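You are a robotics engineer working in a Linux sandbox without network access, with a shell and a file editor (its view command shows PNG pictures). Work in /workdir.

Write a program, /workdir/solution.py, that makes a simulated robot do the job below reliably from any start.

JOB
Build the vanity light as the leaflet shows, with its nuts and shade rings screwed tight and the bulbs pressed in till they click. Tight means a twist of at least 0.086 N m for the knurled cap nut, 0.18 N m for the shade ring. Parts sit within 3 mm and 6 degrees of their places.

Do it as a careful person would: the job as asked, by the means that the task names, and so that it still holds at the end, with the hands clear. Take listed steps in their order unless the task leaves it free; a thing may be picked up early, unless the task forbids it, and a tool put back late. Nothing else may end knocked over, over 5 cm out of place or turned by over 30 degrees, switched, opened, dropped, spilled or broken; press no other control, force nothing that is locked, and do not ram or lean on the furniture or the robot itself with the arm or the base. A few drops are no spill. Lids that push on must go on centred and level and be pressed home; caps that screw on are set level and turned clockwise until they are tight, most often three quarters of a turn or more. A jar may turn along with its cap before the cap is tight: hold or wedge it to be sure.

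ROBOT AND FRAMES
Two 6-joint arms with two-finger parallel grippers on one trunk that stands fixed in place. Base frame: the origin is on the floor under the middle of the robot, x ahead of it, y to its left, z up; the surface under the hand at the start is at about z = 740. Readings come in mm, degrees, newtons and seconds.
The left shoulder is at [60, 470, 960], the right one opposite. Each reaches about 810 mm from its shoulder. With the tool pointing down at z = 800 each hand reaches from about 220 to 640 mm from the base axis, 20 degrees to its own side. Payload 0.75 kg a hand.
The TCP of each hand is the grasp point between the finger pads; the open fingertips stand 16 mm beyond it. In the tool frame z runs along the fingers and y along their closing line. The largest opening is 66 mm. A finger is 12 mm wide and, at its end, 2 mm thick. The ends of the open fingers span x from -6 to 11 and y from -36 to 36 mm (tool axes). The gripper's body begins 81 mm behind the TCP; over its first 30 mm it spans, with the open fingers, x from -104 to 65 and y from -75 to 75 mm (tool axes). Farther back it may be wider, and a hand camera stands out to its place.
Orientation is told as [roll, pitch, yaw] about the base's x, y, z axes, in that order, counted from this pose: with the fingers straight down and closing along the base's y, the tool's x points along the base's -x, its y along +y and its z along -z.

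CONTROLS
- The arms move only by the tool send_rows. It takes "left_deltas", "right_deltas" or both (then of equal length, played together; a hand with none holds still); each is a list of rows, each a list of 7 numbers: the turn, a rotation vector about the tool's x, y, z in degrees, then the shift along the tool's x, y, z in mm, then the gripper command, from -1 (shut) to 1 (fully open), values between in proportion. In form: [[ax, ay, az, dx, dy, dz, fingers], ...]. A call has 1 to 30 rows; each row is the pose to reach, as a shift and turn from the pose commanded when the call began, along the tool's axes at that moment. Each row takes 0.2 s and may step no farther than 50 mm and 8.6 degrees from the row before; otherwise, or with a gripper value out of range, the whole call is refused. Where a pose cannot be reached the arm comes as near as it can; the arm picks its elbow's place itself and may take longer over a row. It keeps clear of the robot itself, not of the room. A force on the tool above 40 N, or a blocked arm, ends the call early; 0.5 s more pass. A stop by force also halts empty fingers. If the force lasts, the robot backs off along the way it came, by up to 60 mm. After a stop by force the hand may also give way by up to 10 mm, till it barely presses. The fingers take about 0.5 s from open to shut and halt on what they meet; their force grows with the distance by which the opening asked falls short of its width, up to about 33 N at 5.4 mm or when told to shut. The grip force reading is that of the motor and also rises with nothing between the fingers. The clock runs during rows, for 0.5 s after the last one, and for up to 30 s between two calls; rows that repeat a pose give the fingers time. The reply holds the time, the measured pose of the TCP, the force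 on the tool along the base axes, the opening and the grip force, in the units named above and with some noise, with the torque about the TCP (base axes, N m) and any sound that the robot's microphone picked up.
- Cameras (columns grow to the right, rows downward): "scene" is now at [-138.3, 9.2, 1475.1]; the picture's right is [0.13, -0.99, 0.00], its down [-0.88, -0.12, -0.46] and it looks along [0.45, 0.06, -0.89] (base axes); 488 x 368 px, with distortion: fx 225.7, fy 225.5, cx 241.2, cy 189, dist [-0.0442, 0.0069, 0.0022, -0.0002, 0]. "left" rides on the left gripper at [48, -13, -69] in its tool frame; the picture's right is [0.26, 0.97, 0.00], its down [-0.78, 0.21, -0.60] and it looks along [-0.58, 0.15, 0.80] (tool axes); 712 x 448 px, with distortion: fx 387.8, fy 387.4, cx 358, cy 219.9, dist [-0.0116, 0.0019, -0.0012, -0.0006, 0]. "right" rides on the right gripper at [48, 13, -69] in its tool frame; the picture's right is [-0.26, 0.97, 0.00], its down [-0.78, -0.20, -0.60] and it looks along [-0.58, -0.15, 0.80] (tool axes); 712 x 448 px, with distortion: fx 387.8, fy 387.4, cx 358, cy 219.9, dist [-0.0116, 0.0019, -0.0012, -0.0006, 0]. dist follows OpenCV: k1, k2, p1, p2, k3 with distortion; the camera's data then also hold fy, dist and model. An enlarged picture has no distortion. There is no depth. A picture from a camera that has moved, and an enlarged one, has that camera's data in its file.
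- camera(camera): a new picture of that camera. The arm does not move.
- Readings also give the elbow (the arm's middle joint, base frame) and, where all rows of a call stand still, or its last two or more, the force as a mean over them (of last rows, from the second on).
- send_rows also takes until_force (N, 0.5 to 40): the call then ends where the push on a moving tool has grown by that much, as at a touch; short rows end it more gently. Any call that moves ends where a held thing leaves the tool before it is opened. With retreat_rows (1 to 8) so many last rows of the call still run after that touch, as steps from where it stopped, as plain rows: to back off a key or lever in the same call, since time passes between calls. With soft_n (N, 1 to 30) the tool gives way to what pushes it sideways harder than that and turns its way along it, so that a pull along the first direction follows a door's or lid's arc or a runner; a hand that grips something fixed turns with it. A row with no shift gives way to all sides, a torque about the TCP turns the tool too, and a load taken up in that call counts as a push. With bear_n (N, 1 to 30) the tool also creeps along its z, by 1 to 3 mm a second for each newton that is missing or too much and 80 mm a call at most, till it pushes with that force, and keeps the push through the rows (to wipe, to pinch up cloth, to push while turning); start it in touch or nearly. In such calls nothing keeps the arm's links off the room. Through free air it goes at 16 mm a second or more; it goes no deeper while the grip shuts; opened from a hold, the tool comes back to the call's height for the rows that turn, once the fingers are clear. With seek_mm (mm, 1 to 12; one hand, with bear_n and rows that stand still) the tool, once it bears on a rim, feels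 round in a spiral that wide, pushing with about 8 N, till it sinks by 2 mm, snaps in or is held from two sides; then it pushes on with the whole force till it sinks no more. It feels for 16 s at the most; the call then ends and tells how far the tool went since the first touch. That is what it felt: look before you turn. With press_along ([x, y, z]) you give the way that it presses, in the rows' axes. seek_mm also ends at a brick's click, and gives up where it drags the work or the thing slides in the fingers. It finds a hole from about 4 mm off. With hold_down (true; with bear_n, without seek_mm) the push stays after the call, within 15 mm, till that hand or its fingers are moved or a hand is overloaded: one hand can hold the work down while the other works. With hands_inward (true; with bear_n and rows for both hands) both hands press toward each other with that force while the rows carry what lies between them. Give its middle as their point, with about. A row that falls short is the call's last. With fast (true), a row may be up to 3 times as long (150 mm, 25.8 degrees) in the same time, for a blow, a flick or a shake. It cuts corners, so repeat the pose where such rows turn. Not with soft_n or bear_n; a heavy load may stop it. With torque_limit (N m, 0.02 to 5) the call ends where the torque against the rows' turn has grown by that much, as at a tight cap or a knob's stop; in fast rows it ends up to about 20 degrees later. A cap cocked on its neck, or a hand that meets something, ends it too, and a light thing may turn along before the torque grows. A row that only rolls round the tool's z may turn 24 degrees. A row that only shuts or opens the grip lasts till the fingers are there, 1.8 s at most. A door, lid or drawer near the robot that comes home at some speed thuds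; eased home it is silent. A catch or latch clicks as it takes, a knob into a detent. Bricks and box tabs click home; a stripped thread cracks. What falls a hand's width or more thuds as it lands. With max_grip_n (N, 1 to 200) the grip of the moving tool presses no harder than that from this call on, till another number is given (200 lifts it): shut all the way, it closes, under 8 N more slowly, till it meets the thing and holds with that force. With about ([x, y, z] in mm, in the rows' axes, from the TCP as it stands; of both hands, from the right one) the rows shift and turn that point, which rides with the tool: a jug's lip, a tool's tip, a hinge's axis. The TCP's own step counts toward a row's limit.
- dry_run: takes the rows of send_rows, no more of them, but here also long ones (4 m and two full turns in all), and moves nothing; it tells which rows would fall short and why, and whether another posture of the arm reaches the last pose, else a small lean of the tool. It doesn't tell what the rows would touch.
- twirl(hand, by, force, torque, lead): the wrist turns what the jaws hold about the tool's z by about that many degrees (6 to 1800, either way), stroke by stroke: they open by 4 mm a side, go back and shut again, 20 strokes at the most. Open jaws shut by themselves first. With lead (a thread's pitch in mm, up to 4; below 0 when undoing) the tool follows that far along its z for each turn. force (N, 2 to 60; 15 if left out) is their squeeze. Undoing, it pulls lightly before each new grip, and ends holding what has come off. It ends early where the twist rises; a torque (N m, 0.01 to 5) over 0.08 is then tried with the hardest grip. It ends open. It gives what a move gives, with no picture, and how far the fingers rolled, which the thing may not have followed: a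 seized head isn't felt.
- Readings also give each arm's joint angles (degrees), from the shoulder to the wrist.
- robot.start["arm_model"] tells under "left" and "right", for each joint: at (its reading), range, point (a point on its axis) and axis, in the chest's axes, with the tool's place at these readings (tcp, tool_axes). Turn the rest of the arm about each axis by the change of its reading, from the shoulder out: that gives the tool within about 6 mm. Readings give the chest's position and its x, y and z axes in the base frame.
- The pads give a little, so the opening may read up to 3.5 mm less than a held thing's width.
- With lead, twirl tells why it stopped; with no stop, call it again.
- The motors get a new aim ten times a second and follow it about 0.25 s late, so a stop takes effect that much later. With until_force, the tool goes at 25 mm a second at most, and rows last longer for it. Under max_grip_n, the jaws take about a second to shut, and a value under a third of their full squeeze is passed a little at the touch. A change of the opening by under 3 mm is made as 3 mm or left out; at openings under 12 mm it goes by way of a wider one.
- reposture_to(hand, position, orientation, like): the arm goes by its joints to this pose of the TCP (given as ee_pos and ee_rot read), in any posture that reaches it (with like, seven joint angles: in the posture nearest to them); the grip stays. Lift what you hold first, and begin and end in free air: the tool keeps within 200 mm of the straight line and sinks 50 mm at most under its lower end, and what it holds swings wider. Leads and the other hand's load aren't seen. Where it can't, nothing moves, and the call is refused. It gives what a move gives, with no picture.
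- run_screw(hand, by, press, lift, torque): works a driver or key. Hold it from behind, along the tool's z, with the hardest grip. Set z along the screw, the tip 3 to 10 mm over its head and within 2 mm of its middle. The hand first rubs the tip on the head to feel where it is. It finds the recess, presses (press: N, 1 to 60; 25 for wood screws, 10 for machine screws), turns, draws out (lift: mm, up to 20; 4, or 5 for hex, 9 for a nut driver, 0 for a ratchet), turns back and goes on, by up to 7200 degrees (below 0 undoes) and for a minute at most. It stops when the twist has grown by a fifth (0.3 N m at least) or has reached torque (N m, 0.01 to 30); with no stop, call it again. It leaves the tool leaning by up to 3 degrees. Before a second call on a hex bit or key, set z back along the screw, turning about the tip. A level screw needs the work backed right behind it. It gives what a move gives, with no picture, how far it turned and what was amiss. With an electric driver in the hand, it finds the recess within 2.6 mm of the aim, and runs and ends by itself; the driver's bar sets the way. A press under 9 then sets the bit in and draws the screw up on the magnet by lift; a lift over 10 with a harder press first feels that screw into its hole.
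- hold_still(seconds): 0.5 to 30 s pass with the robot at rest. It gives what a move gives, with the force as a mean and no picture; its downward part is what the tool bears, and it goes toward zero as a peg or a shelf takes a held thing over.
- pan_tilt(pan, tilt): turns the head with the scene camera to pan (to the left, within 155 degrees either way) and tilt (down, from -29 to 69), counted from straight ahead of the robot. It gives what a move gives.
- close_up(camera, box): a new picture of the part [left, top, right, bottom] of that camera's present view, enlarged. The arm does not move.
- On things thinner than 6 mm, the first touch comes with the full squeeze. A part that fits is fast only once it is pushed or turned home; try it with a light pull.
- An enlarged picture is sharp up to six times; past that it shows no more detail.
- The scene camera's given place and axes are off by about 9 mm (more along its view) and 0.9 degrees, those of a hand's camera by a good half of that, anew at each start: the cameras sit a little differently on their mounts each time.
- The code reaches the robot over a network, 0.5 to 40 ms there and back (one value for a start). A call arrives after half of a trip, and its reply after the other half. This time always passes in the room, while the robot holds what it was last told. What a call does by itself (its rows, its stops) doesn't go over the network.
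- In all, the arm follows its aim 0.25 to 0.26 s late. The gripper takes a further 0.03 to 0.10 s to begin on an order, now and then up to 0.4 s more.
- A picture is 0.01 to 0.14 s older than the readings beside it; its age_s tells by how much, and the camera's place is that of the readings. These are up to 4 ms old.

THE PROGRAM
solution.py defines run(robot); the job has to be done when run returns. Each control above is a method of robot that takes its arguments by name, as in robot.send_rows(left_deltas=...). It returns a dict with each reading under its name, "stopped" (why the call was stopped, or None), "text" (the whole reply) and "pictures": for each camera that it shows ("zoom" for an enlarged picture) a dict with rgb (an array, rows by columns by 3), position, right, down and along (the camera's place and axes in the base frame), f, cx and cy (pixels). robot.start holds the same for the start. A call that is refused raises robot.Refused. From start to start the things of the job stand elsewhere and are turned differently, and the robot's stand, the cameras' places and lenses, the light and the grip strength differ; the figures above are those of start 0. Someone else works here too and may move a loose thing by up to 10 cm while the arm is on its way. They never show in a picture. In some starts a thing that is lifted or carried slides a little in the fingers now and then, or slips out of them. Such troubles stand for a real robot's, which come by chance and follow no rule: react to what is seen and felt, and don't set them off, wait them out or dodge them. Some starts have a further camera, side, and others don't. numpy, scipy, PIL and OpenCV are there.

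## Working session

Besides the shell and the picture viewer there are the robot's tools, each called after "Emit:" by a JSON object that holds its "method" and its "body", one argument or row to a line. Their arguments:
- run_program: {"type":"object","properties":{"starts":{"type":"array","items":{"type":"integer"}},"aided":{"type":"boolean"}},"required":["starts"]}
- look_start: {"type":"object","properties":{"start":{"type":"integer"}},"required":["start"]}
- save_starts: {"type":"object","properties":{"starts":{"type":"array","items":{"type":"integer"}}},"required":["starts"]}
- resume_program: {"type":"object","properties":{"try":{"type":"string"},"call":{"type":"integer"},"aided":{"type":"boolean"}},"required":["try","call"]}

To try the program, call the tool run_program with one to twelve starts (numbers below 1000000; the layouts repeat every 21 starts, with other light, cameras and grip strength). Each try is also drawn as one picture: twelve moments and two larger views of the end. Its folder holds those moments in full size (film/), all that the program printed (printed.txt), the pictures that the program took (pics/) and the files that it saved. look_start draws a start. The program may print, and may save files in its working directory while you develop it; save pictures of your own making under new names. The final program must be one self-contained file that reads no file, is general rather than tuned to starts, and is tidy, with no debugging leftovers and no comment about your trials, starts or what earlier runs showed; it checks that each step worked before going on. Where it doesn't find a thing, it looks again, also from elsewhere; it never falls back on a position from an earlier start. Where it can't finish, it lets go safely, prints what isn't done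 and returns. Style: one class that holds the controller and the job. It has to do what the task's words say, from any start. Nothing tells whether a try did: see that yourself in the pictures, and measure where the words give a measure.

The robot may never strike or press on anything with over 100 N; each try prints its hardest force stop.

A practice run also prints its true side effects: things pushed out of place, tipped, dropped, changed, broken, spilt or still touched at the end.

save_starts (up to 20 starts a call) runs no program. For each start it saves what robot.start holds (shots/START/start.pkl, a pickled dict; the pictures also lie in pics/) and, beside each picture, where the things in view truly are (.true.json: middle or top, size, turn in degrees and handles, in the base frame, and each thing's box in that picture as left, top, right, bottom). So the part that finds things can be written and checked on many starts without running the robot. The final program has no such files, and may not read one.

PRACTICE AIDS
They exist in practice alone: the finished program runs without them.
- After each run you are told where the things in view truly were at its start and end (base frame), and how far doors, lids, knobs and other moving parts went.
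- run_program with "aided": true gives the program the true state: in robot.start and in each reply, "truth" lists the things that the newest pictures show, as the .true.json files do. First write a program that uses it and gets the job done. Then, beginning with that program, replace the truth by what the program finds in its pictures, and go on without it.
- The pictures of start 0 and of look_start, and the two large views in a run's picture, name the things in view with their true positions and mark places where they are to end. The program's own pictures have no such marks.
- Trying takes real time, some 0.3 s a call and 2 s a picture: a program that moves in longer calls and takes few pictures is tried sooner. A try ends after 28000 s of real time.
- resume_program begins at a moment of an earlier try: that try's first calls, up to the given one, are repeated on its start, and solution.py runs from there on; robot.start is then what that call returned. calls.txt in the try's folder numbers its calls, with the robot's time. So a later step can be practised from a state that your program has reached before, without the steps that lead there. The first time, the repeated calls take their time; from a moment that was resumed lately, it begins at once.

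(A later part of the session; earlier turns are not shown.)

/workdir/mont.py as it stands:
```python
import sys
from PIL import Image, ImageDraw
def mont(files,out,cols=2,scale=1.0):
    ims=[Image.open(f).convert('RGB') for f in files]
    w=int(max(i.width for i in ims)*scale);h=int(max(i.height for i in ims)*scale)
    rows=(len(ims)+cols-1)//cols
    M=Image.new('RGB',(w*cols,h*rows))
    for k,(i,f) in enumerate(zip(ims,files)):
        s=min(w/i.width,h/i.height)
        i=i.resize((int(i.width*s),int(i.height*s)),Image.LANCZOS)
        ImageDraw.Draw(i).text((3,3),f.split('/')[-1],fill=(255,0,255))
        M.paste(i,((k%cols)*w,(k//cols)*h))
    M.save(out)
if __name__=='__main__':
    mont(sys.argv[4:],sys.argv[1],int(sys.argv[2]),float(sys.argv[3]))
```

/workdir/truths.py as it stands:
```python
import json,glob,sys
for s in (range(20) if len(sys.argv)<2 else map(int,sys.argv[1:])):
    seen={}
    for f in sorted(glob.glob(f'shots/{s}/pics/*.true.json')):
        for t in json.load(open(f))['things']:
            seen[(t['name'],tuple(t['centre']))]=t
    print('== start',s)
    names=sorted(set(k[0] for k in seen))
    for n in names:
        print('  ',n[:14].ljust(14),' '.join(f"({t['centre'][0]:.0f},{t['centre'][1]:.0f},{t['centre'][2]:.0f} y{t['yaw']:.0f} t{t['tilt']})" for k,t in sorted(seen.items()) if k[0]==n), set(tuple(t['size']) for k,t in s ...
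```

```bash
cd /workdir; ls runs; ls runs/005*; cat runs/005*/printed.txt
```

```text
002_start1
003_start0
004_start0
005_start0
005_start11
005_start3
runs/005_start0:
calls.txt
film
film.png
log.pkl
pics
printed.txt
solution.py

runs/005_start11:
calls.txt
film
film.png
log.pkl
pics
printed.txt
solution.py

runs/005_start3:
calls.txt
film
film.png
log.pkl
pics
printed.txt
solution.py
/workdir/runs/005_start0
pan_tilt 4.06 1.2 [375.7, 184.2, 1009.5] [0.4, 0.4, -0.1] [2.0, -2.5, 3.8] None
reposture_to 7.03 3.0 [234.2, 519.9, 1097.1] [-0.2, 0.6, 0.1] [4.9, 0.3, 2.5] None
reposture_to 7.29 5.1 [232.9, 520.1, 1096.6] [-0.2, 0.7, 0.1] [4.8, 0.5, 1.8] None
camera 1.5 None None None None None
close_up 1.0 None None None None None
close_up 0.9 None None None None None
close_up 0.91 None None None None None
reposture_to 7.2 7.0 [445.8, 219.3, 895.2] [0.8, 0.9, 0.0] [-7.1, 4.8, 1.0] None
camera 1.1 None None None None None
[2, 0, 0] send_rows 2.69 7.7 [446.6, 217.8, 894.5] [0.7, 0.7, 0.1] [0.1, 0.9, 2.0] None
[2, 0, 0] send_rows 2.76 8.4 [446.0, 216.7, 894.5] [0.7, 0.7, 0.1] [2.4, -1.1, 2.1] None
[2, 0, 0] send_rows 3.35 9.2 [443.3, 216.6, 891.8] [0.8, 0.9, 0.1] [3.8, -2.0, 1.3] None
[2, 0, 0] send_rows 2.93 9.9 [440.6, 217.1, 888.5] [1.0, 1.2, 0.1] [5.0, -3.3, 1.1] None
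[-2, 0, 0] send_rows 2.84 10.7 [440.5, 217.1, 888.4] [1.0, 1.2, 0.1] [-1.1, -0.1, 0.1] None
[-2, 0, 0] send_rows 3.29 11.3 [441.6, 216.8, 889.6] [0.9, 1.1, 0.1] [-5.4, 2.9, -0.9] None
[-2, 0, 0] send_rows 2.59 12.1 [444.1, 215.7, 892.2] [0.7, 0.8, 0.1] [-6.4, 3.7, -1.7] None
[-2, 0, 0] send_rows 2.56 12.8 [446.1, 215.4, 894.6] [0.5, 0.5, 0.1] [-6.8, 4.2, -0.5] None
[0, 2, 0] send_rows 2.39 13.5 [447.7, 216.8, 894.9] [0.5, 0.5, 0.1] [-2.3, 1.1, 0.7] None
[0, 2, 0] send_rows 2.54 14.2 [448.0, 218.0, 894.8] [0.5, 0.5, 0.1] [2.2, -1.6, 1.2] None
[0, 2, 0] send_rows 2.32 14.9 [448.2, 220.1, 893.5] [0.6, 0.7, 0.1] [2.5, -2.2, 1.9] None
[0, -2, 0] send_rows 2.44 15.6 [448.1, 220.2, 893.4] [0.7, 0.7, 0.1] [-2.0, 0.8, -0.5] None
[0, -2, 0] send_rows 2.24 16.3 [448.0, 219.9, 893.5] [0.6, 0.7, 0.1] [-6.8, 4.5, -1.1] None
[0, -2, 0] send_rows 3.38 17.0 [447.1, 218.1, 894.0] [0.6, 0.7, 0.1] [-7.2, 5.3, -0.8] None
[0, 0, 2] send_rows 2.57 17.7 [447.8, 217.4, 894.3] [0.5, 0.6, 0.1] [-4.4, 2.7, 0.9] None
[0, 0, 2] send_rows 2.38 18.4 [448.0, 217.0, 893.0] [0.5, 0.6, 0.1] [-1.8, 2.2, 2.3] None
[0, 0, 2] send_rows 2.19 19.1 [448.7, 216.4, 890.9] [0.5, 0.5, 0.1] [-1.4, 1.3, 2.4] None
[0, 0, -2] send_rows 2.53 19.8 [448.7, 216.4, 890.7] [0.5, 0.5, 0.0] [-2.0, 2.4, 0.9] None
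[0, 0, -2] send_rows 2.75 20.5 [448.5, 216.4, 890.7] [0.5, 0.5, 0.0] [-3.9, 2.3, -0.9] None
[0, 0, -2] send_rows 2.63 21.2 [447.7, 217.3, 890.9] [0.7, 0.8, 0.0] [-3.4, 3.3, -0.8] None
hold_still 9.01 23.7 [447.8, 217.0, 891.0] [0.7, 0.8, 0.0] [-3.4, 1.8, -0.4] None
hold_still 10.35 26.2 [447.8, 216.9, 891.2] [0.7, 0.8, 0.0] [-1.5, 1.7, 0.1] None
hold_still 7.91 28.7 [447.9, 216.6, 891.1] [0.7, 0.8, 0.0] [-1.5, 1.0, 0.1] None
hold_still 72.45 49.2 [447.7, 216.2, 890.9] [0.7, 0.9, 0.0] [-1.1, -0.5, 0.5] None
reposture_to 4.65 50.1 [447.7, 216.3, 935.1] [1.7, 2.4, 0.1] [1.7, -0.7, -4.9] None
camera 1.24 None None None None None
reposture_to 6.1 51.6 [449.0, 214.6, 898.6] [0.2, 0.0, 59.5] [0.3, -0.6, 2.7] None
camera 1.3 None None None None None
reposture_to 8.05 53.9 [448.0, 215.2, 896.3] [-0.3, 0.5, -59.6] [-2.4, 0.4, 1.0] None
camera 1.05 None None None None None
reposture_to 5.54 55.4 [447.9, 215.3, 896.1] [-0.6, -0.1, -119.7] [-2.2, 0.7, 1.8] None
camera 2.64 None None None None None
reposture_to 8.12 57.5 [446.7, 280.4, 881.8] [1.0, 2.4, -0.5] [8.0, -4.4, -2.1] None
camera 1.06 None None None None None
reposture_to 4.12 58.7 [448.0, 154.1, 893.8] [0.4, 0.7, -0.1] [-7.4, 6.8, -0.9] None
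camera 1.03 None None None None None
reposture_to 4.01 59.9 [448.1, 215.3, 894.4] [0.7, 25.2, 0.1] [-10.4, 5.8, 0.1] None
camera 1.12 None None None None None
reposture_to 6.51 61.7 [388.7, 217.8, 884.0] [1.6, -18.1, -0.1] [6.0, -4.6, -2.2] None
camera 1.38 None None None None None
reposture_to 5.62 63.2 [447.1, 215.8, 894.5] [20.4, 0.5, -0.2] [-7.9, 6.9, -0.2] None
camera 1.07 None None None None None
reposture_to 5.15 64.7 [445.8, 215.8, 880.1] [-18.5, 2.5, -0.4] [9.0, -5.3, -0.7] None
camera 1.03 None None None None None
send_rows 3.32 65.6 [446.1, 215.7, 879.9] [-18.8, 2.2, -0.1] [4.9, -2.3, -2.9] None
camera 1.14 None None None None None
send_rows 3.05 66.5 [446.1, 215.8, 880.1] [-18.8, 2.1, -0.1] [5.7, -2.9, -2.9] None
camera 1.04 None None None None None
send_rows 3.19 67.4 [446.1, 215.8, 880.3] [-18.8, 2.1, -0.1] [5.7, -3.1, -3.3] None
camera 1.13 None None None None None
send_rows 3.11 68.3 [446.1, 215.9, 880.5] [-18.8, 2.1, -0.1] [5.2, -3.0, -2.7] None
camera 1.28 None None None None None
dry_run 0.22 None None None None None
left hand would fall short: row 1 (row 1: the arm is stretched; short by 228.0 mm and 0.0 degrees; no clear posture reaches the last pose from here)
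/workdir/runs/005_start11
pan_tilt 4.16 1.1 [392.7, 421.8, 1088.1] [0.1, 0.4, -0.1] [0.2, -1.2, -0.9] None
reposture_to 4.58 2.4 [234.0, 520.4, 1097.0] [-0.2, 0.9, -0.2] [5.6, 1.3, 2.7] None
reposture_to 8.01 4.7 [233.0, 520.3, 1096.2] [-0.2, 1.1, -0.1] [4.9, 0.4, 1.1] None
camera 1.21 None None None None None
close_up 0.89 None None None None None
close_up 1.0 None None None None None
close_up 0.93 None None None None None
reposture_to 6.06 6.5 [445.1, 416.4, 896.4] [0.1, 1.1, -0.2] [-7.1, 1.6, -1.1] None
camera 1.32 None None None None None
[2, 0, 0] send_rows 2.8 7.2 [445.9, 415.9, 896.2] [0.1, 0.9, -0.2] [-0.8, 1.1, 1.9] None
[2, 0, 0] send_rows 2.7 7.9 [445.4, 415.9, 895.3] [0.1, 0.9, -0.2] [3.0, -0.1, 1.1] None
[2, 0, 0] send_rows 2.74 8.7 [443.6, 415.7, 893.1] [0.1, 1.1, -0.2] [4.3, 0.3, 1.3] None
[2, 0, 0] send_rows 2.9 9.4 [441.9, 415.8, 891.3] [0.1, 1.3, -0.2] [4.3, 0.3, 0.5] None
[-2, 0, 0] send_rows 2.9 10.1 [441.8, 415.6, 891.2] [0.1, 1.3, -0.2] [0.1, 0.8, -0.1] None
[-2, 0, 0] send_rows 3.86 10.8 [442.8, 415.2, 892.0] [0.1, 1.2, -0.2] [-4.9, 1.3, -1.5] None
[-2, 0, 0] send_rows 2.54 11.5 [443.7, 415.1, 892.9] [0.1, 1.0, -0.2] [-5.9, 0.3, -0.8] None
[-2, 0, 0] send_rows 2.53 12.2 [446.5, 414.7, 895.3] [0.0, 0.6, -0.2] [-7.3, 2.2, 0.2] None
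[0, 2, 0] send_rows 2.46 12.9 [446.8, 414.7, 895.5] [0.0, 0.6, -0.2] [-5.2, 0.6, 0.4] None
[0, 2, 0] send_rows 2.47 13.7 [447.2, 416.7, 895.6] [0.0, 0.6, -0.1] [-5.5, 0.0, -0.6] None
[0, 2, 0] send_rows 2.68 14.4 [447.4, 419.4, 895.6] [0.0, 0.6, -0.1] [-2.3, -0.1, 0.8] None
[0, -2, 0] send_rows 2.4 15.1 [447.5, 419.4, 895.5] [0.0, 0.7, -0.1] [-5.8, -0.1, 0.6] None
[0, -2, 0] send_rows 2.65 15.8 [447.4, 418.1, 895.6] [0.0, 0.6, -0.2] [-3.6, 0.5, 0.6] None
[0, -2, 0] send_rows 2.98 16.5 [447.1, 416.1, 895.8] [0.0, 0.6, -0.2] [-4.0, 1.1, 0.0] None
[0, 0, 2] send_rows 2.77 17.2 [447.4, 415.6, 895.4] [0.0, 0.6, -0.2] [-1.3, 1.2, 2.6] None
[0, 0, 2] send_rows 2.5 17.9 [447.9, 415.3, 893.8] [0.0, 0.6, -0.2] [-3.1, 0.4, 2.3] None
[0, 0, 2] send_rows 2.27 18.7 [448.4, 415.3, 892.4] [0.0, 0.6, -0.2] [-2.1, 0.3, 2.5] None
[0, 0, -2] send_rows 2.47 19.4 [448.4, 415.3, 892.2] [0.0, 0.6, -0.2] [-5.4, 1.0, 0.1] None
[0, 0, -2] send_rows 2.47 20.1 [448.0, 415.5, 892.3] [0.1, 0.8, -0.2] [-4.1, 1.2, -1.0] None
[0, 0, -2] send_rows 2.57 20.8 [446.7, 415.4, 892.3] [0.1, 1.2, -0.2] [-5.0, 1.3, -1.2] None
hold_still 9.49 23.3 [447.1, 415.4, 892.8] [0.1, 1.1, -0.2] [-3.7, 0.9, -0.3] None
hold_still 10.22 25.8 [447.4, 415.3, 893.2] [0.1, 1.1, -0.2] [-3.3, 0.4, -1.0] None
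hold_still 7.98 28.4 [447.7, 415.3, 893.4] [0.1, 1.0, -0.2] [-2.5, 0.8, -0.2] None
hold_still 71.66 48.9 [448.2, 415.5, 893.8] [0.1, 1.0, -0.2] [0.6, -0.1, 0.6] None
reposture_to 4.55 49.8 [446.8, 415.4, 941.0] [0.3, 2.7, -0.2] [0.1, -0.5, -4.8] None
camera 1.14 None None None None None
reposture_to 5.75 51.3 [449.8, 415.3, 900.0] [0.4, 0.1, 59.4] [1.2, -0.3, 2.4] None
camera 1.3 None None None None None
reposture_to 8.51 53.6 [448.4, 415.2, 897.0] [-0.4, 0.3, -59.6] [-3.6, 0.3, 0.5] None
camera 1.19 None None None None None
reposture_to 5.33 55.1 [448.5, 415.6, 896.9] [-0.6, -0.2, -119.8] [-2.5, 0.2, 1.2] None
camera 1.97 None None None None None
reposture_to 8.29 57.2 [448.1, 479.6, 892.9] [-0.1, 1.1, -0.4] [3.6, -0.4, 1.5] None
camera 1.16 None None None None None
reposture_to 3.87 58.3 [446.6, 352.6, 895.8] [0.1, 0.7, 0.0] [-7.6, 4.1, -0.9] None
camera 1.21 None None None None None
reposture_to 4.4 59.6 [447.2, 414.9, 895.8] [0.3, 25.4, 0.1] [-9.1, 1.8, -0.3] None
camera 1.09 None None None None None
reposture_to 6.62 61.5 [387.8, 416.0, 889.4] [0.4, -17.9, -0.2] [6.8, -0.6, -1.7] None
camera 1.86 None None None None None
reposture_to 5.21 62.9 [446.3, 416.0, 896.1] [19.9, 0.7, 0.1] [-6.8, 1.7, 0.0] None
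camera 1.34 None None None None None
reposture_to 5.61 64.5 [446.5, 415.0, 884.4] [-19.6, 2.4, -0.1] [9.1, -0.3, -1.8] None
camera 1.33 None None None None None
send_rows 3.16 65.5 [446.6, 414.9, 884.7] [-19.7, 2.3, 0.0] [6.9, 0.3, -2.3] None
camera 1.12 None None None None None
send_rows 2.5 66.2 [446.3, 414.8, 884.9] [-19.7, 2.4, 0.0] [2.2, 0.0, -3.4] None
camera 1.02 None None None None None
send_rows 3.09 67.1 [446.8, 414.9, 884.9] [-19.7, 2.2, 0.0] [7.7, 0.3, -1.6] None
camera 1.96 None None None None None
send_rows 2.59 67.9 [446.8, 414.7, 885.3] [-19.7, 2.3, 0.0] [2.6, 0.4, -4.5] None
camera 1.13 None None None None None
dry_run 0.28 None None None None None
left hand would fall short: row 1 (row 1: joint 2 at its end (1 is at the shoulder); short by 199.0 mm and 0.0 degrees; no clear posture reaches the last pose from here)
/workdir/runs/005_start3
pan_tilt 4.58 1.2 [277.2, 86.4, 1090.1] [0.7, 0.3, -0.1] [-2.5, 5.1, -4.3] None
reposture_to 8.51 3.4 [232.7, 519.5, 1097.8] [-0.2, 0.8, 0.0] [4.5, -0.4, 4.0] None
reposture_to 6.13 5.2 [231.5, 520.0, 1097.5] [-0.2, 0.8, 0.1] [4.9, 0.2, 4.4] None
camera 1.95 None None None None None
close_up 0.89 None None None None None
close_up 1.05 None None None None None
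close_up 1.16 None None None None None
reposture_to 8.02 7.5 [496.5, 169.0, 892.5] [0.9, 1.0, 0.0] [-8.9, 6.9, -0.3] None
camera 1.27 None None None None None
[2, 0, 0] send_rows 3.35 8.2 [497.4, 167.5, 892.5] [0.7, 0.6, 0.0] [1.6, -1.1, 2.1] None
[2, 0, 0] send_rows 3.23 8.9 [495.0, 167.3, 888.5] [0.9, 0.9, 0.0] [5.8, -3.9, 2.4] None
[2, 0, 0] send_rows 3.21 9.7 [492.9, 168.0, 885.1] [1.1, 1.3, 0.0] [6.5, -4.7, 1.0] None
[2, 0, 0] send_rows 2.75 10.4 [490.3, 167.8, 882.2] [1.3, 1.6, 0.0] [9.0, -6.2, 1.1] None
[-2, 0, 0] send_rows 3.42 11.1 [490.2, 167.9, 882.1] [1.3, 1.6, 0.0] [2.9, -1.9, -1.5] None
[-2, 0, 0] send_rows 2.62 11.8 [491.3, 167.1, 883.9] [1.2, 1.4, 0.0] [-7.0, 4.4, -2.8] None
[-2, 0, 0] send_rows 2.56 12.6 [492.4, 166.6, 886.4] [1.0, 1.1, 0.0] [-7.9, 5.5, -2.3] None
[-2, 0, 0] send_rows 2.76 13.3 [495.8, 165.3, 891.7] [0.7, 0.6, 0.0] [-10.5, 7.0, -1.9] None
[0, 2, 0] send_rows 2.49 14.0 [497.0, 167.0, 891.6] [0.7, 0.6, 0.1] [-3.9, 2.1, 0.6] None
[0, 2, 0] send_rows 2.43 14.7 [497.4, 168.6, 890.2] [0.8, 0.8, 0.1] [4.9, -3.5, 2.2] None
[0, 2, 0] send_rows 2.63 15.4 [497.5, 170.8, 888.4] [0.9, 1.0, 0.1] [5.1, -3.2, 2.0] None
[0, -2, 0] send_rows 3.45 16.2 [497.7, 171.2, 888.4] [0.9, 1.0, 0.1] [-2.4, 1.5, 0.0] None
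[0, -2, 0] send_rows 2.54 16.9 [498.1, 170.3, 889.9] [0.8, 0.8, 0.1] [-9.1, 6.7, -2.0] None
[0, -2, 0] send_rows 2.44 17.6 [498.1, 168.0, 892.7] [0.6, 0.6, 0.1] [-10.5, 7.9, -1.4] None
[0, 0, 2] send_rows 2.44 18.3 [498.3, 167.7, 892.6] [0.6, 0.5, 0.0] [-2.3, 2.1, 0.9] None
[0, 0, 2] send_rows 2.82 19.1 [499.1, 166.9, 891.5] [0.5, 0.4, 0.0] [-0.6, 0.6, 2.6] None
[0, 0, 2] send_rows 2.67 19.8 [499.8, 166.5, 890.1] [0.5, 0.3, 0.0] [1.2, -0.1, 2.7] None
[0, 0, -2] send_rows 3.16 20.5 [499.3, 166.8, 889.5] [0.5, 0.4, 0.0] [0.6, -1.2, 1.6] None
[0, 0, -2] send_rows 3.59 21.2 [498.8, 167.1, 889.4] [0.6, 0.5, 0.0] [-4.4, 3.5, 0.3] None
[0, 0, -2] send_rows 2.89 22.0 [498.6, 167.5, 889.3] [0.7, 0.6, 0.0] [-2.7, 2.6, -0.1] None
hold_still 9.39 24.5 [498.4, 167.4, 889.2] [0.7, 0.7, 0.0] [-1.9, 2.2, -0.1] None
hold_still 7.71 27.0 [498.2, 167.3, 889.1] [0.7, 0.7, 0.0] [-1.4, 1.3, -0.4] None
hold_still 9.13 29.5 [497.9, 167.2, 889.0] [0.7, 0.7, 0.0] [-0.9, 2.1, 1.5] None
hold_still 73.57 50.0 [497.7, 166.9, 888.7] [0.8, 0.8, 0.0] [-1.5, 0.4, -0.3] None
reposture_to 3.99 51.0 [497.7, 166.7, 936.9] [1.6, 1.9, 0.0] [-3.8, 2.7, -3.9] None
camera 1.41 None None None None None
reposture_to 5.78 52.5 [498.4, 165.6, 891.2] [0.9, 0.0, 59.5] [4.5, -3.9, 2.3] None
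camera 1.1 None None None None None
reposture_to 8.31 54.8 [498.6, 165.9, 891.0] [-0.4, 0.8, -59.8] [4.0, -3.2, 3.2] None
camera 1.32 None None None None None
reposture_to 5.81 56.3 [498.0, 166.2, 890.7] [-1.1, 0.1, -119.8] [-4.8, 3.9, 0.6] None
camera 2.18 None None None None None
reposture_to 7.64 58.5 [497.0, 230.8, 877.4] [1.3, 2.4, -0.5] [9.9, -5.1, -1.7] None
camera 1.07 None None None None None
reposture_to 4.93 59.9 [498.9, 103.2, 891.6] [0.7, 1.0, -0.2] [-13.1, 11.0, -2.4] None
camera 1.27 None None None None None
it found no way there; nothing moved
reposture_to 6.85 61.8 [438.3, 167.1, 879.8] [1.9, -18.0, -0.5] [7.8, -6.9, -1.6] None
camera 1.62 None None None None None
reposture_to 6.94 63.7 [497.4, 165.5, 892.3] [20.6, 0.7, -0.2] [-12.8, 10.5, -1.9] None
camera 1.2 None None None None None
reposture_to 4.98 65.2 [496.1, 166.5, 875.7] [-18.1, 2.4, -0.2] [10.2, -6.3, -0.4] None
camera 1.24 None None None None None
send_rows 3.01 66.1 [496.4, 166.5, 875.6] [-18.5, 2.4, -0.1] [9.2, -4.0, -1.4] None
camera 1.21 None None None None None
send_rows 3.06 67.1 [496.3, 166.8, 875.6] [-18.6, 2.4, -0.2] [10.4, -5.5, -1.1] None
camera 1.53 None None None None None
send_rows 3.59 68.0 [496.6, 166.5, 875.7] [-18.7, 2.3, -0.1] [10.5, -5.6, -0.7] None
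camera 1.12 None None None None None
send_rows 3.31 69.0 [496.6, 166.9, 875.7] [-18.6, 2.2, -0.2] [8.6, -4.1, -1.8] None
camera 1.18 None None None None None
dry_run 0.25 None None None None None
left hand would fall short: row 1 (row 1: the arm is stretched; short by 297.0 mm and 0.0 degrees; no clear posture reaches the last pose from here)
```

```bash
cd /workdir
cat > kin.py <<'E'
import numpy as np
from scipy.spatial.transform import Rotation as Ro
R0=np.diag([-1.,1,-1])
def rz(a): c,s=np.cos(a),np.sin(a); return np.array([[c,-s,0],[s,c,0],[0,0,1.]])
def ry(a): c,s=np.cos(a),np.sin(a); return np.array([[c,0,s],[0,1.,0],[-s,0,c]])
def rx(a): c,s=np.cos(a),np.sin(a); return np.array([[1.,0,0],[0,c,-s],[0,s,c]])
def rpy(r): return Ro.from_euler('xyz',r,degrees=True).as_matrix()@R0
SH={'left':np.array([60,470,960.]),'right':np.array([60,-470,960.])}
def fk(h,q,L=199.7,full=False):
    R1=rz(q[0]); R2=R1@ry(q[1]); e=SH[h]+R2@[60,0,300.]; R3=R2@ry(q[2]); w=e+R3@[0,0,300.]
    R4=R3@rz(q[3]); R5=R4@ry(q[4]); R6=R5@rz(q[5]); p=w+R6[:,2]*L
    if full:
        ax=np.array([R1[:,2],R2[:,1],R3[:,1],R4[:,2],R5[:,1],R6[:,2]]); pt=np.array([SH[h],SH[h],e,w,w,w])
        return p,R6,np.vstack([np.cross(ax,p-pt).T,ax.T])
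    return p,R6
def qof(h,j):
    s=-1 if h=='left' else 1
    return np.radians([s*j[0],j[1],j[3],s*j[4],j[5],s*j[6]])
def ik(h,p,R,q0):
    q=q0.copy()
    for i in range(20):
        a,B,J=fk(h,q,full=True)
        e=np.r_[p-a,Ro.from_matrix(R@B.T).as_rotvec()]
        q+=np.linalg.solve(J,e)
    return q
E
cat > an1.py <<'E'
import pickle,sys
from kin import *
np.set_printoptions(precision=2,suppress=True,linewidth=200)
for run in sys.argv[1:]:
  log=pickle.load(open(run+'/log.pkl','rb'))
  h='left';cmd=None;A=[];B=[]
  for n,k,r,p in log:
    if 'time_s' not in r: continue
    q0=qof(h,r[h+'_joint angles']); pos=np.array(r[h+'_ee_pos']);R=rpy(r[h+'_ee_rot'])
    a,Bm=fk(h,q0); q=ik(h,pos,R,q0)
    if n=='reposture_to' and k['hand']==h: cmd=(np.array(k['position'],float),rpy(k['orientation']))
    if n=='send_rows':
        d=np.array(k['left_deltas'][-1],float); cmd=(cmd[0]+cmd[1]@d[3:6],cmd[1]@Ro.from_rotvec(d[:3],degrees=True).as_matrix())
    if cmd is None: continue
    qc=ik(h,cmd[0],cmd[1],q); J=fk(h,q,full=True)[2].copy(); J[:3]/=1000
    tau=J.T@np.r_[r[h+'_force'],r[h+'_ft_torque']]
    A.append(np.degrees(qc-q));B.append(tau)
    if run==sys.argv[1]: print(n[:6],r['time_s'],'fkerr',np.round(a-pos,1),'q',np.degrees(q),'cmd-q',np.degrees(qc-q),'tau',tau)
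  A=np.array(A);B=np.array(B)
  print([np.polyfit(A[:,i],B[:,i],1).round(2) for i in range(6)])
E
python3 an1.py runs/005_start0 runs/005_start3 runs/005_start11
```

```text
repost 3.0 fkerr [0.1 0.4 0.2] q [ 16.02 -32.79 112.79  -0.03 100.63  15.91] cmd-q [ 0.37 -1.07  0.09  0.03  0.35  0.48] tau [-0.17 -0.02 -1.67 -0.25 -1.18 -0.02]
repost 5.1 fkerr [0.  0.1 0.3] q [ 16.16 -32.97 113.     0.   100.7   16.06] cmd-q [ 0.23 -0.89 -0.12 -0.    0.28  0.33] tau [-0.14  0.13 -1.42 -0.15 -1.14 -0.01]
repost 7.0 fkerr [ 0.2 -0.5  0.3] q [-33.09  25.84  85.47   0.19  69.89 -33.16] cmd-q [-0.08 -0.02 -0.95 -0.19 -0.22 -0.02] tau [0.05 0.32 2.59 0.06 1.94 0.02]
send_r 7.7 fkerr [ 0.1 -0.4 -0.1] q [-33.21  26.02  85.31   0.21  69.64 -33.38] cmd-q [-0.11 -0.51 -0.29 -0.21 -0.17  0.06] tau [ 0.34 -0.7  -0.23  0.2   0.28  0.03]
send_r 8.4 fkerr [ 0.2 -0.  -0.1] q [-33.36  26.04  85.28   0.21  69.65 -33.53] cmd-q [-0.09 -0.83  0.24 -0.21 -0.38  0.08] tau [ 0.16 -0.96 -1.21  0.1  -0.34  0.02]
send_r 9.2 fkerr [ 0.2 -0.  -0.3] q [-33.54  25.97  85.94   0.18  69.28 -33.7 ] cmd-q [-0.05 -1.07  0.08 -0.18 -0.2   0.11] tau [ 0.22 -0.67 -1.47  0.08 -0.63 -0.02]
send_r 9.9 fkerr [0.6 0.  0.1] q [-33.67  25.99  86.6    0.18  68.96 -33.83] cmd-q [-0.05 -1.39 -0.08 -0.18 -0.08  0.11] tau [-0.04 -0.76 -2.01  0.06 -1.02  0.05]
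send_r 10.7 fkerr [0.7 0.  0.2] q [-33.68  25.98  86.63   0.18  68.94 -33.84] cmd-q [ 0.1  -1.08 -0.61 -0.18  0.14  0.25] tau [-0.34  0.08  0.3  -0.14  0.23  0.02]
send_r 11.3 fkerr [ 0.1  0.  -0.5] q [-33.63  26.    86.35   0.15  69.06 -33.77] cmd-q [ 0.18 -0.79 -0.83 -0.15  0.21  0.32] tau [-0.25  0.72  2.04 -0.13  1.09 -0.01]
send_r 12.1 fkerr [-0.3 -0.3 -0.3] q [-33.57  26.07  85.7    0.15  69.29 -33.72] cmd-q [ 0.25 -0.56 -0.68 -0.15  0.18  0.4 ] tau [-0.21  1.07  2.55 -0.05  1.25 -0.  ]
send_r 12.8 fkerr [-0.2 -0.4 -0.2] q [-33.46  26.    85.32   0.15  69.38 -33.61] cmd-q [ 0.28 -0.18 -0.81 -0.15  0.29  0.43] tau [-0.11  0.52  2.37 -0.05  1.36 -0.  ]
send_r 13.5 fkerr [ 0.2 -0.2  0.4] q [-33.21  26.08  85.12   0.15  69.49 -33.36] cmd-q [ 0.24 -0.46 -0.28 -0.15  0.05  0.39] tau [-0.17 -0.24  0.5  -0.06  0.43  0.01]
send_r 14.2 fkerr [-0.1 -0.4  0. ] q [-33.07  26.01  85.25   0.15  69.43 -33.22] cmd-q [ 0.3  -0.6  -0.08 -0.15 -0.02  0.45] tau [-0.04 -0.68 -1.12 -0.05 -0.49 -0.03]
send_r 14.9 fkerr [ 0.3 -0.1 -0.4] q [-32.82  26.07  85.43   0.13  69.42 -32.97] cmd-q [ 0.27 -0.85  0.07 -0.13 -0.14  0.41] tau [-0.22 -0.85 -1.3  -0.11 -0.41 -0.01]
send_r 15.6 fkerr [ 0.4 -0.2 -0.3] q [-32.86  26.09  85.42   0.22  69.46 -33.03] cmd-q [ 0.09 -0.67 -0.25 -0.22 -0.05  0.27] tau [-0.21  0.37  0.79 -0.08  0.41  0.02]
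send_r 16.3 fkerr [ 0.5  0.1 -0.4] q [-32.86  26.06  85.45   0.13  69.41 -33.  ] cmd-q [-0.11 -0.44 -0.6  -0.13  0.13  0.03] tau [0.01 0.91 2.69 0.04 1.49 0.04]
send_r 17.0 fkerr [ 0.5 -0.4 -0.5] q [-33.1   26.06  85.33   0.13  69.52 -33.25] cmd-q [-0.07 -0.25 -0.82 -0.13  0.15  0.07] tau [ 0.24  0.8   2.82  0.12  1.62 -0.  ]
send_r 17.7 fkerr [ 0.2  0.  -0.3] q [-33.12  26.13  85.16   0.1   69.48 -33.25] cmd-q [-0.06 -0.18 -0.47 -0.1  -0.13  0.07] tau [-0.08  0.04  1.46 -0.01  1.15  0.02]
send_r 18.4 fkerr [ 0.1  0.4 -0.6] q [-33.15  26.29  85.16   0.1   69.33 -33.28] cmd-q [-0.03 -0.2  -0.28 -0.1  -0.29  0.1 ] tau [ 0.4  -0.63  0.45  0.16  0.8   0.  ]
send_r 19.1 fkerr [-0.  -0.3 -0.1] q [-33.18  26.56  85.15   0.15  68.99 -33.34] cmd-q [ 0.   -0.32 -0.1  -0.15 -0.27  0.16] tau [ 0.15 -0.78  0.13  0.05  0.59  0.  ]
send_r 19.8 fkerr [-0.  -0.3  0.1] q [-33.18  26.57  85.16   0.16  68.96 -33.24] cmd-q [ 0.01 -0.48 -0.29 -0.16  0.08  0.06] tau [ 0.4  -0.2   0.69  0.2   0.61  0.03]
send_r 20.5 fkerr [-0.1 -0.2  0.1] q [-33.2   26.54  85.22   0.15  68.94 -33.25] cmd-q [ 0.02 -0.59 -0.52 -0.15  0.41  0.07] tau [-0.13  0.48  1.4  -0.01  0.65  0.03]
send_r 21.2 fkerr [ 0.3 -0.8  0.4] q [-33.16  26.54  85.17   0.16  69.34 -33.21] cmd-q [-0.02 -0.73 -0.66 -0.16  0.33  0.03] tau [0.37 0.44 1.41 0.16 0.67 0.05]
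hold_s 23.7 fkerr [ 0.1 -0.4 -0.5] q [-33.18  26.58  85.09   0.16  69.38 -33.24] cmd-q [ 0.01 -0.77 -0.57 -0.16  0.29  0.06] tau [-0.21  0.25  1.1  -0.01  0.56  0.05]
hold_s 26.2 fkerr [ 0.2 -0.4 -0.2] q [-33.19  26.58  85.05   0.16  69.42 -33.25] cmd-q [ 0.02 -0.76 -0.54 -0.16  0.25  0.07] tau [ 0.27 -0.08  0.46  0.12  0.25  0.01]
hold_s 28.7 fkerr [ 0.1 -0.1 -0.1] q [-33.22  26.63  84.99   0.16  69.44 -33.27] cmd-q [ 0.04 -0.81 -0.47 -0.16  0.23  0.09] tau [-0.   -0.06  0.4  -0.01  0.23  0.01]
hold_s 49.2 fkerr [-0.1 -0.4 -0.3] q [-33.25  26.71  84.9    0.1   69.53 -33.28] cmd-q [ 0.07 -0.89 -0.39 -0.1   0.14  0.1 ] tau [-0.51 -0.25  0.   -0.16  0.07  0.04]
repost 50.1 fkerr [0.3 0.2 0. ] q [-33.24  25.23  78.51   0.1   79.2  -33.33] cmd-q [ 0.06 -2.59 -0.77 -0.1   0.42  0.15] tau [ 0.16  2.03  0.69  0.13 -0.6  -0.  ]
repost 51.6 fkerr [ 0.1 -0.6 -0. ] q [-33.28  25.93  84.62  -0.01  69.66 -92.78] cmd-q [ 0.1  -0.11 -0.1   0.01  0.01 -0.4 ] tau [-0.18 -1.04 -0.68 -0.03  0.14  0.02]
repost 53.9 fkerr [ 0.5 -0.8  0.2] q [-33.27  26.12  84.77  -0.05  69.69  26.34] cmd-q [ 0.09 -0.3  -0.26  0.05 -0.02  0.48] tau [-0.43 -0.21  0.52 -0.17  0.56 -0.03]
repost 55.4 fkerr [ 0.9 -0.1 -0.4] q [-33.23  26.11  84.82  -0.15  69.66  86.52] cmd-q [ 0.05 -0.3  -0.31  0.15  0.01  0.3 ] tau [-0.31 -0.6   0.27 -0.13  0.54  0.02]
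repost 57.5 fkerr [ 0.8  0.3 -0.1] q [-26.06  22.59  93.65  -0.14  66.36 -25.48] cmd-q [ 0.08 -2.48  0.11  0.14 -0.22 -0.5 ] tau [-0.19  0.19 -2.48 -0.02 -1.84  0.01]
repost 58.7 fkerr [ 0.3 -0.5 -0.1] q [-39.1   33.37  72.9   -0.13  74.52 -38.96] cmd-q [-0.27 -0.08 -1.1   0.13  0.38 -0.41] tau [0.28 0.87 2.86 0.22 1.76 0.02]
repost 59.9 fkerr [ 0.3 -0.1 -0. ] q [-28.51  42.2   60.68 -11.3   99.7  -28.13] cmd-q [ 0.25 -0.27 -0.65 -0.43  0.47  0.06] tau [-0.39  0.55  2.74  0.21  2.01 -0.01]
repost 61.7 fkerr [ 0.7 -0.4  0.4] q [-44.02  12.11 111.72  19.22  45.68 -56.4 ] cmd-q [-0.24 -2.3   0.2   0.38 -0.31 -0.11] tau [ 0.04  0.57 -1.81  0.2  -1.11  0.02]
repost 63.2 fkerr [ 0.4 -0.2  0.1] q [-39.81  34.64  73.02  15.3   86.18 -42.41] cmd-q [ 0.15 -0.21 -0.83 -0.01  0.4   0.06] tau [ 0.6   0.59  2.78 -0.09  1.83  0.  ]
repost 64.7 fkerr [ 0.2  0.1 -0.4] q [-25.82  23.38  94.92 -21.14  57.57 -15.05] cmd-q [ 0.24 -2.56  0.24 -0.44 -0.56  0.2 ] tau [ 0.19 -0.33 -3.07 -0.36 -1.81 -0.01]
send_r 65.6 fkerr [ 0.6  0.4 -0.2] q [-25.77  23.2   95.32 -21.43  56.93 -14.96] cmd-q [ 0.19 -2.39 -0.16 -0.15  0.08  0.11] tau [ 0.42  0.8  -1.07 -0.04 -1.14 -0.03]
send_r 66.5 fkerr [0.8 0.2 0.4] q [-25.78  23.13  95.4  -21.4   56.83 -14.95] cmd-q [ 0.2  -2.31 -0.24 -0.18  0.18  0.1 ] tau [ 0.35  0.77 -1.34 -0.04 -1.27 -0.  ]
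send_r 67.4 fkerr [0.8 0.2 0.2] q [-25.78  23.11  95.39 -21.4   56.86 -14.96] cmd-q [ 0.2  -2.29 -0.23 -0.18  0.15  0.11] tau [ 0.26  0.93 -1.27 -0.04 -1.29  0.01]
send_r 68.3 fkerr [ 0.2  0.4 -0.5] q [-25.77  23.09  95.39 -21.39  56.89 -14.96] cmd-q [ 0.18 -2.27 -0.22 -0.19  0.12  0.11] tau [ 0.21  0.71 -1.27 -0.11 -1.19 -0.03]
[array([-0.52,  0.06]), array([-0.28, -0.13]), array([-4.32, -1.27]), array([0.06, 0.  ]), array([1.44, 0.08]), array([-0.04,  0.01])]
[array([-0.3 ,  0.14]), array([0.21, 0.25]), array([-3.85, -2.12]), array([0.09, 0.01]), array([ 2.75, -0.46]), array([-0.03,  0.01])]
[array([-0.42,  0.13]), array([-0.32, -0.11]), array([-4.04, -0.64]), array([0.07, 0.01]), array([0.97, 0.2 ]), array([-0.04, -0.  ])]
```

```bash
cd /workdir/runs/005_start0/pics; ls *.png | tr '\n' ' '; python3 /workdir/mont.py /workdir/m1.png 3 0.66 009_left.png 035_left.png 037_left.png 039_left.png 041_left.png 047_left.png 049_left.png 057_left.png 061_left.png
```

```text
000_left.png 000_right.png 000_scene.png 005_scene.png 006_zoom.png 007_zoom.png 008_zoom.png 010_left.png 041_left.png 043_left.png 045_left.png 048_left.png 050_left.png 052_left.png 054_left.png 057_left.png 059_left.png 061_left.png 063_left.png 065_left.png 068_left.png 070_left.png Traceback (most recent call last):
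  File "/workdir/mont.py", line 15, in <module>
    mont(sys.argv[4:],sys.argv[1],int(sys.argv[2]),float(sys.argv[3]))
    ~~~~^^^^^^^^^^^^^^^^^^^^^^^^^^^^^^^^^^^^^^^^^^^^^^^^^^^^^^^^^^^^^^
  File "/workdir/mont.py", line 4, in mont
    ims=[Image.open(f).convert('RGB') for f in files]
         ~~~~~~~~~~^^^
    fp = builtins.open(filename, "rb")
FileNotFoundError: [Errno 2] No such file or directory: '009_left.png'
```

View /workdir/m1.png

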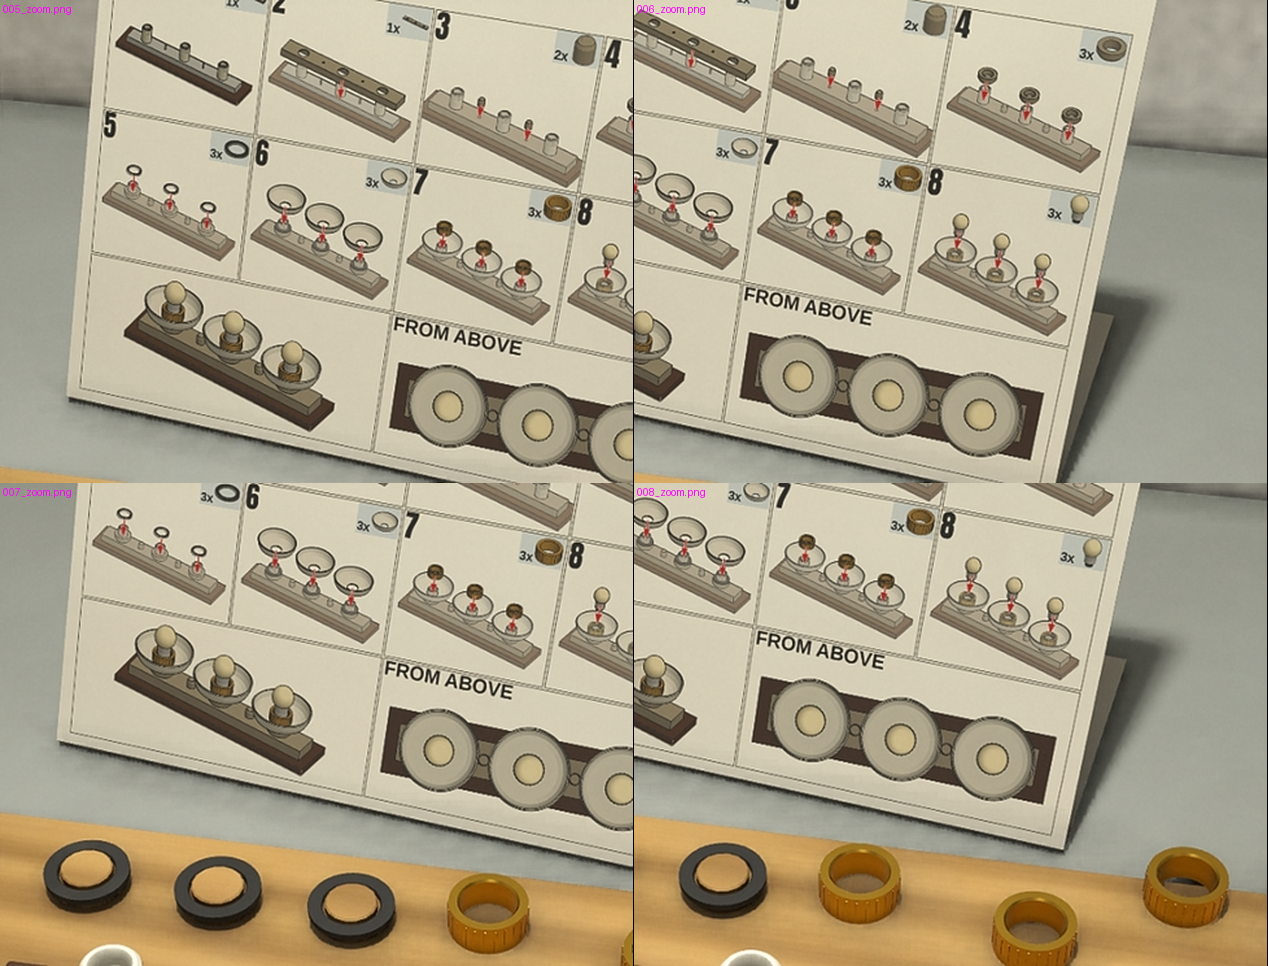

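```bash
cd /workdir/runs/005_start0/pics; rm -f /workdir/m1.png; python3 /workdir/mont.py /workdir/m1.png 3 0.62 010_left.png 041_left.png 043_left.png 045_left.png 048_left.png 054_left.png 057_left.png 065_left.png 070_left.png
```

```text
(no output)
```

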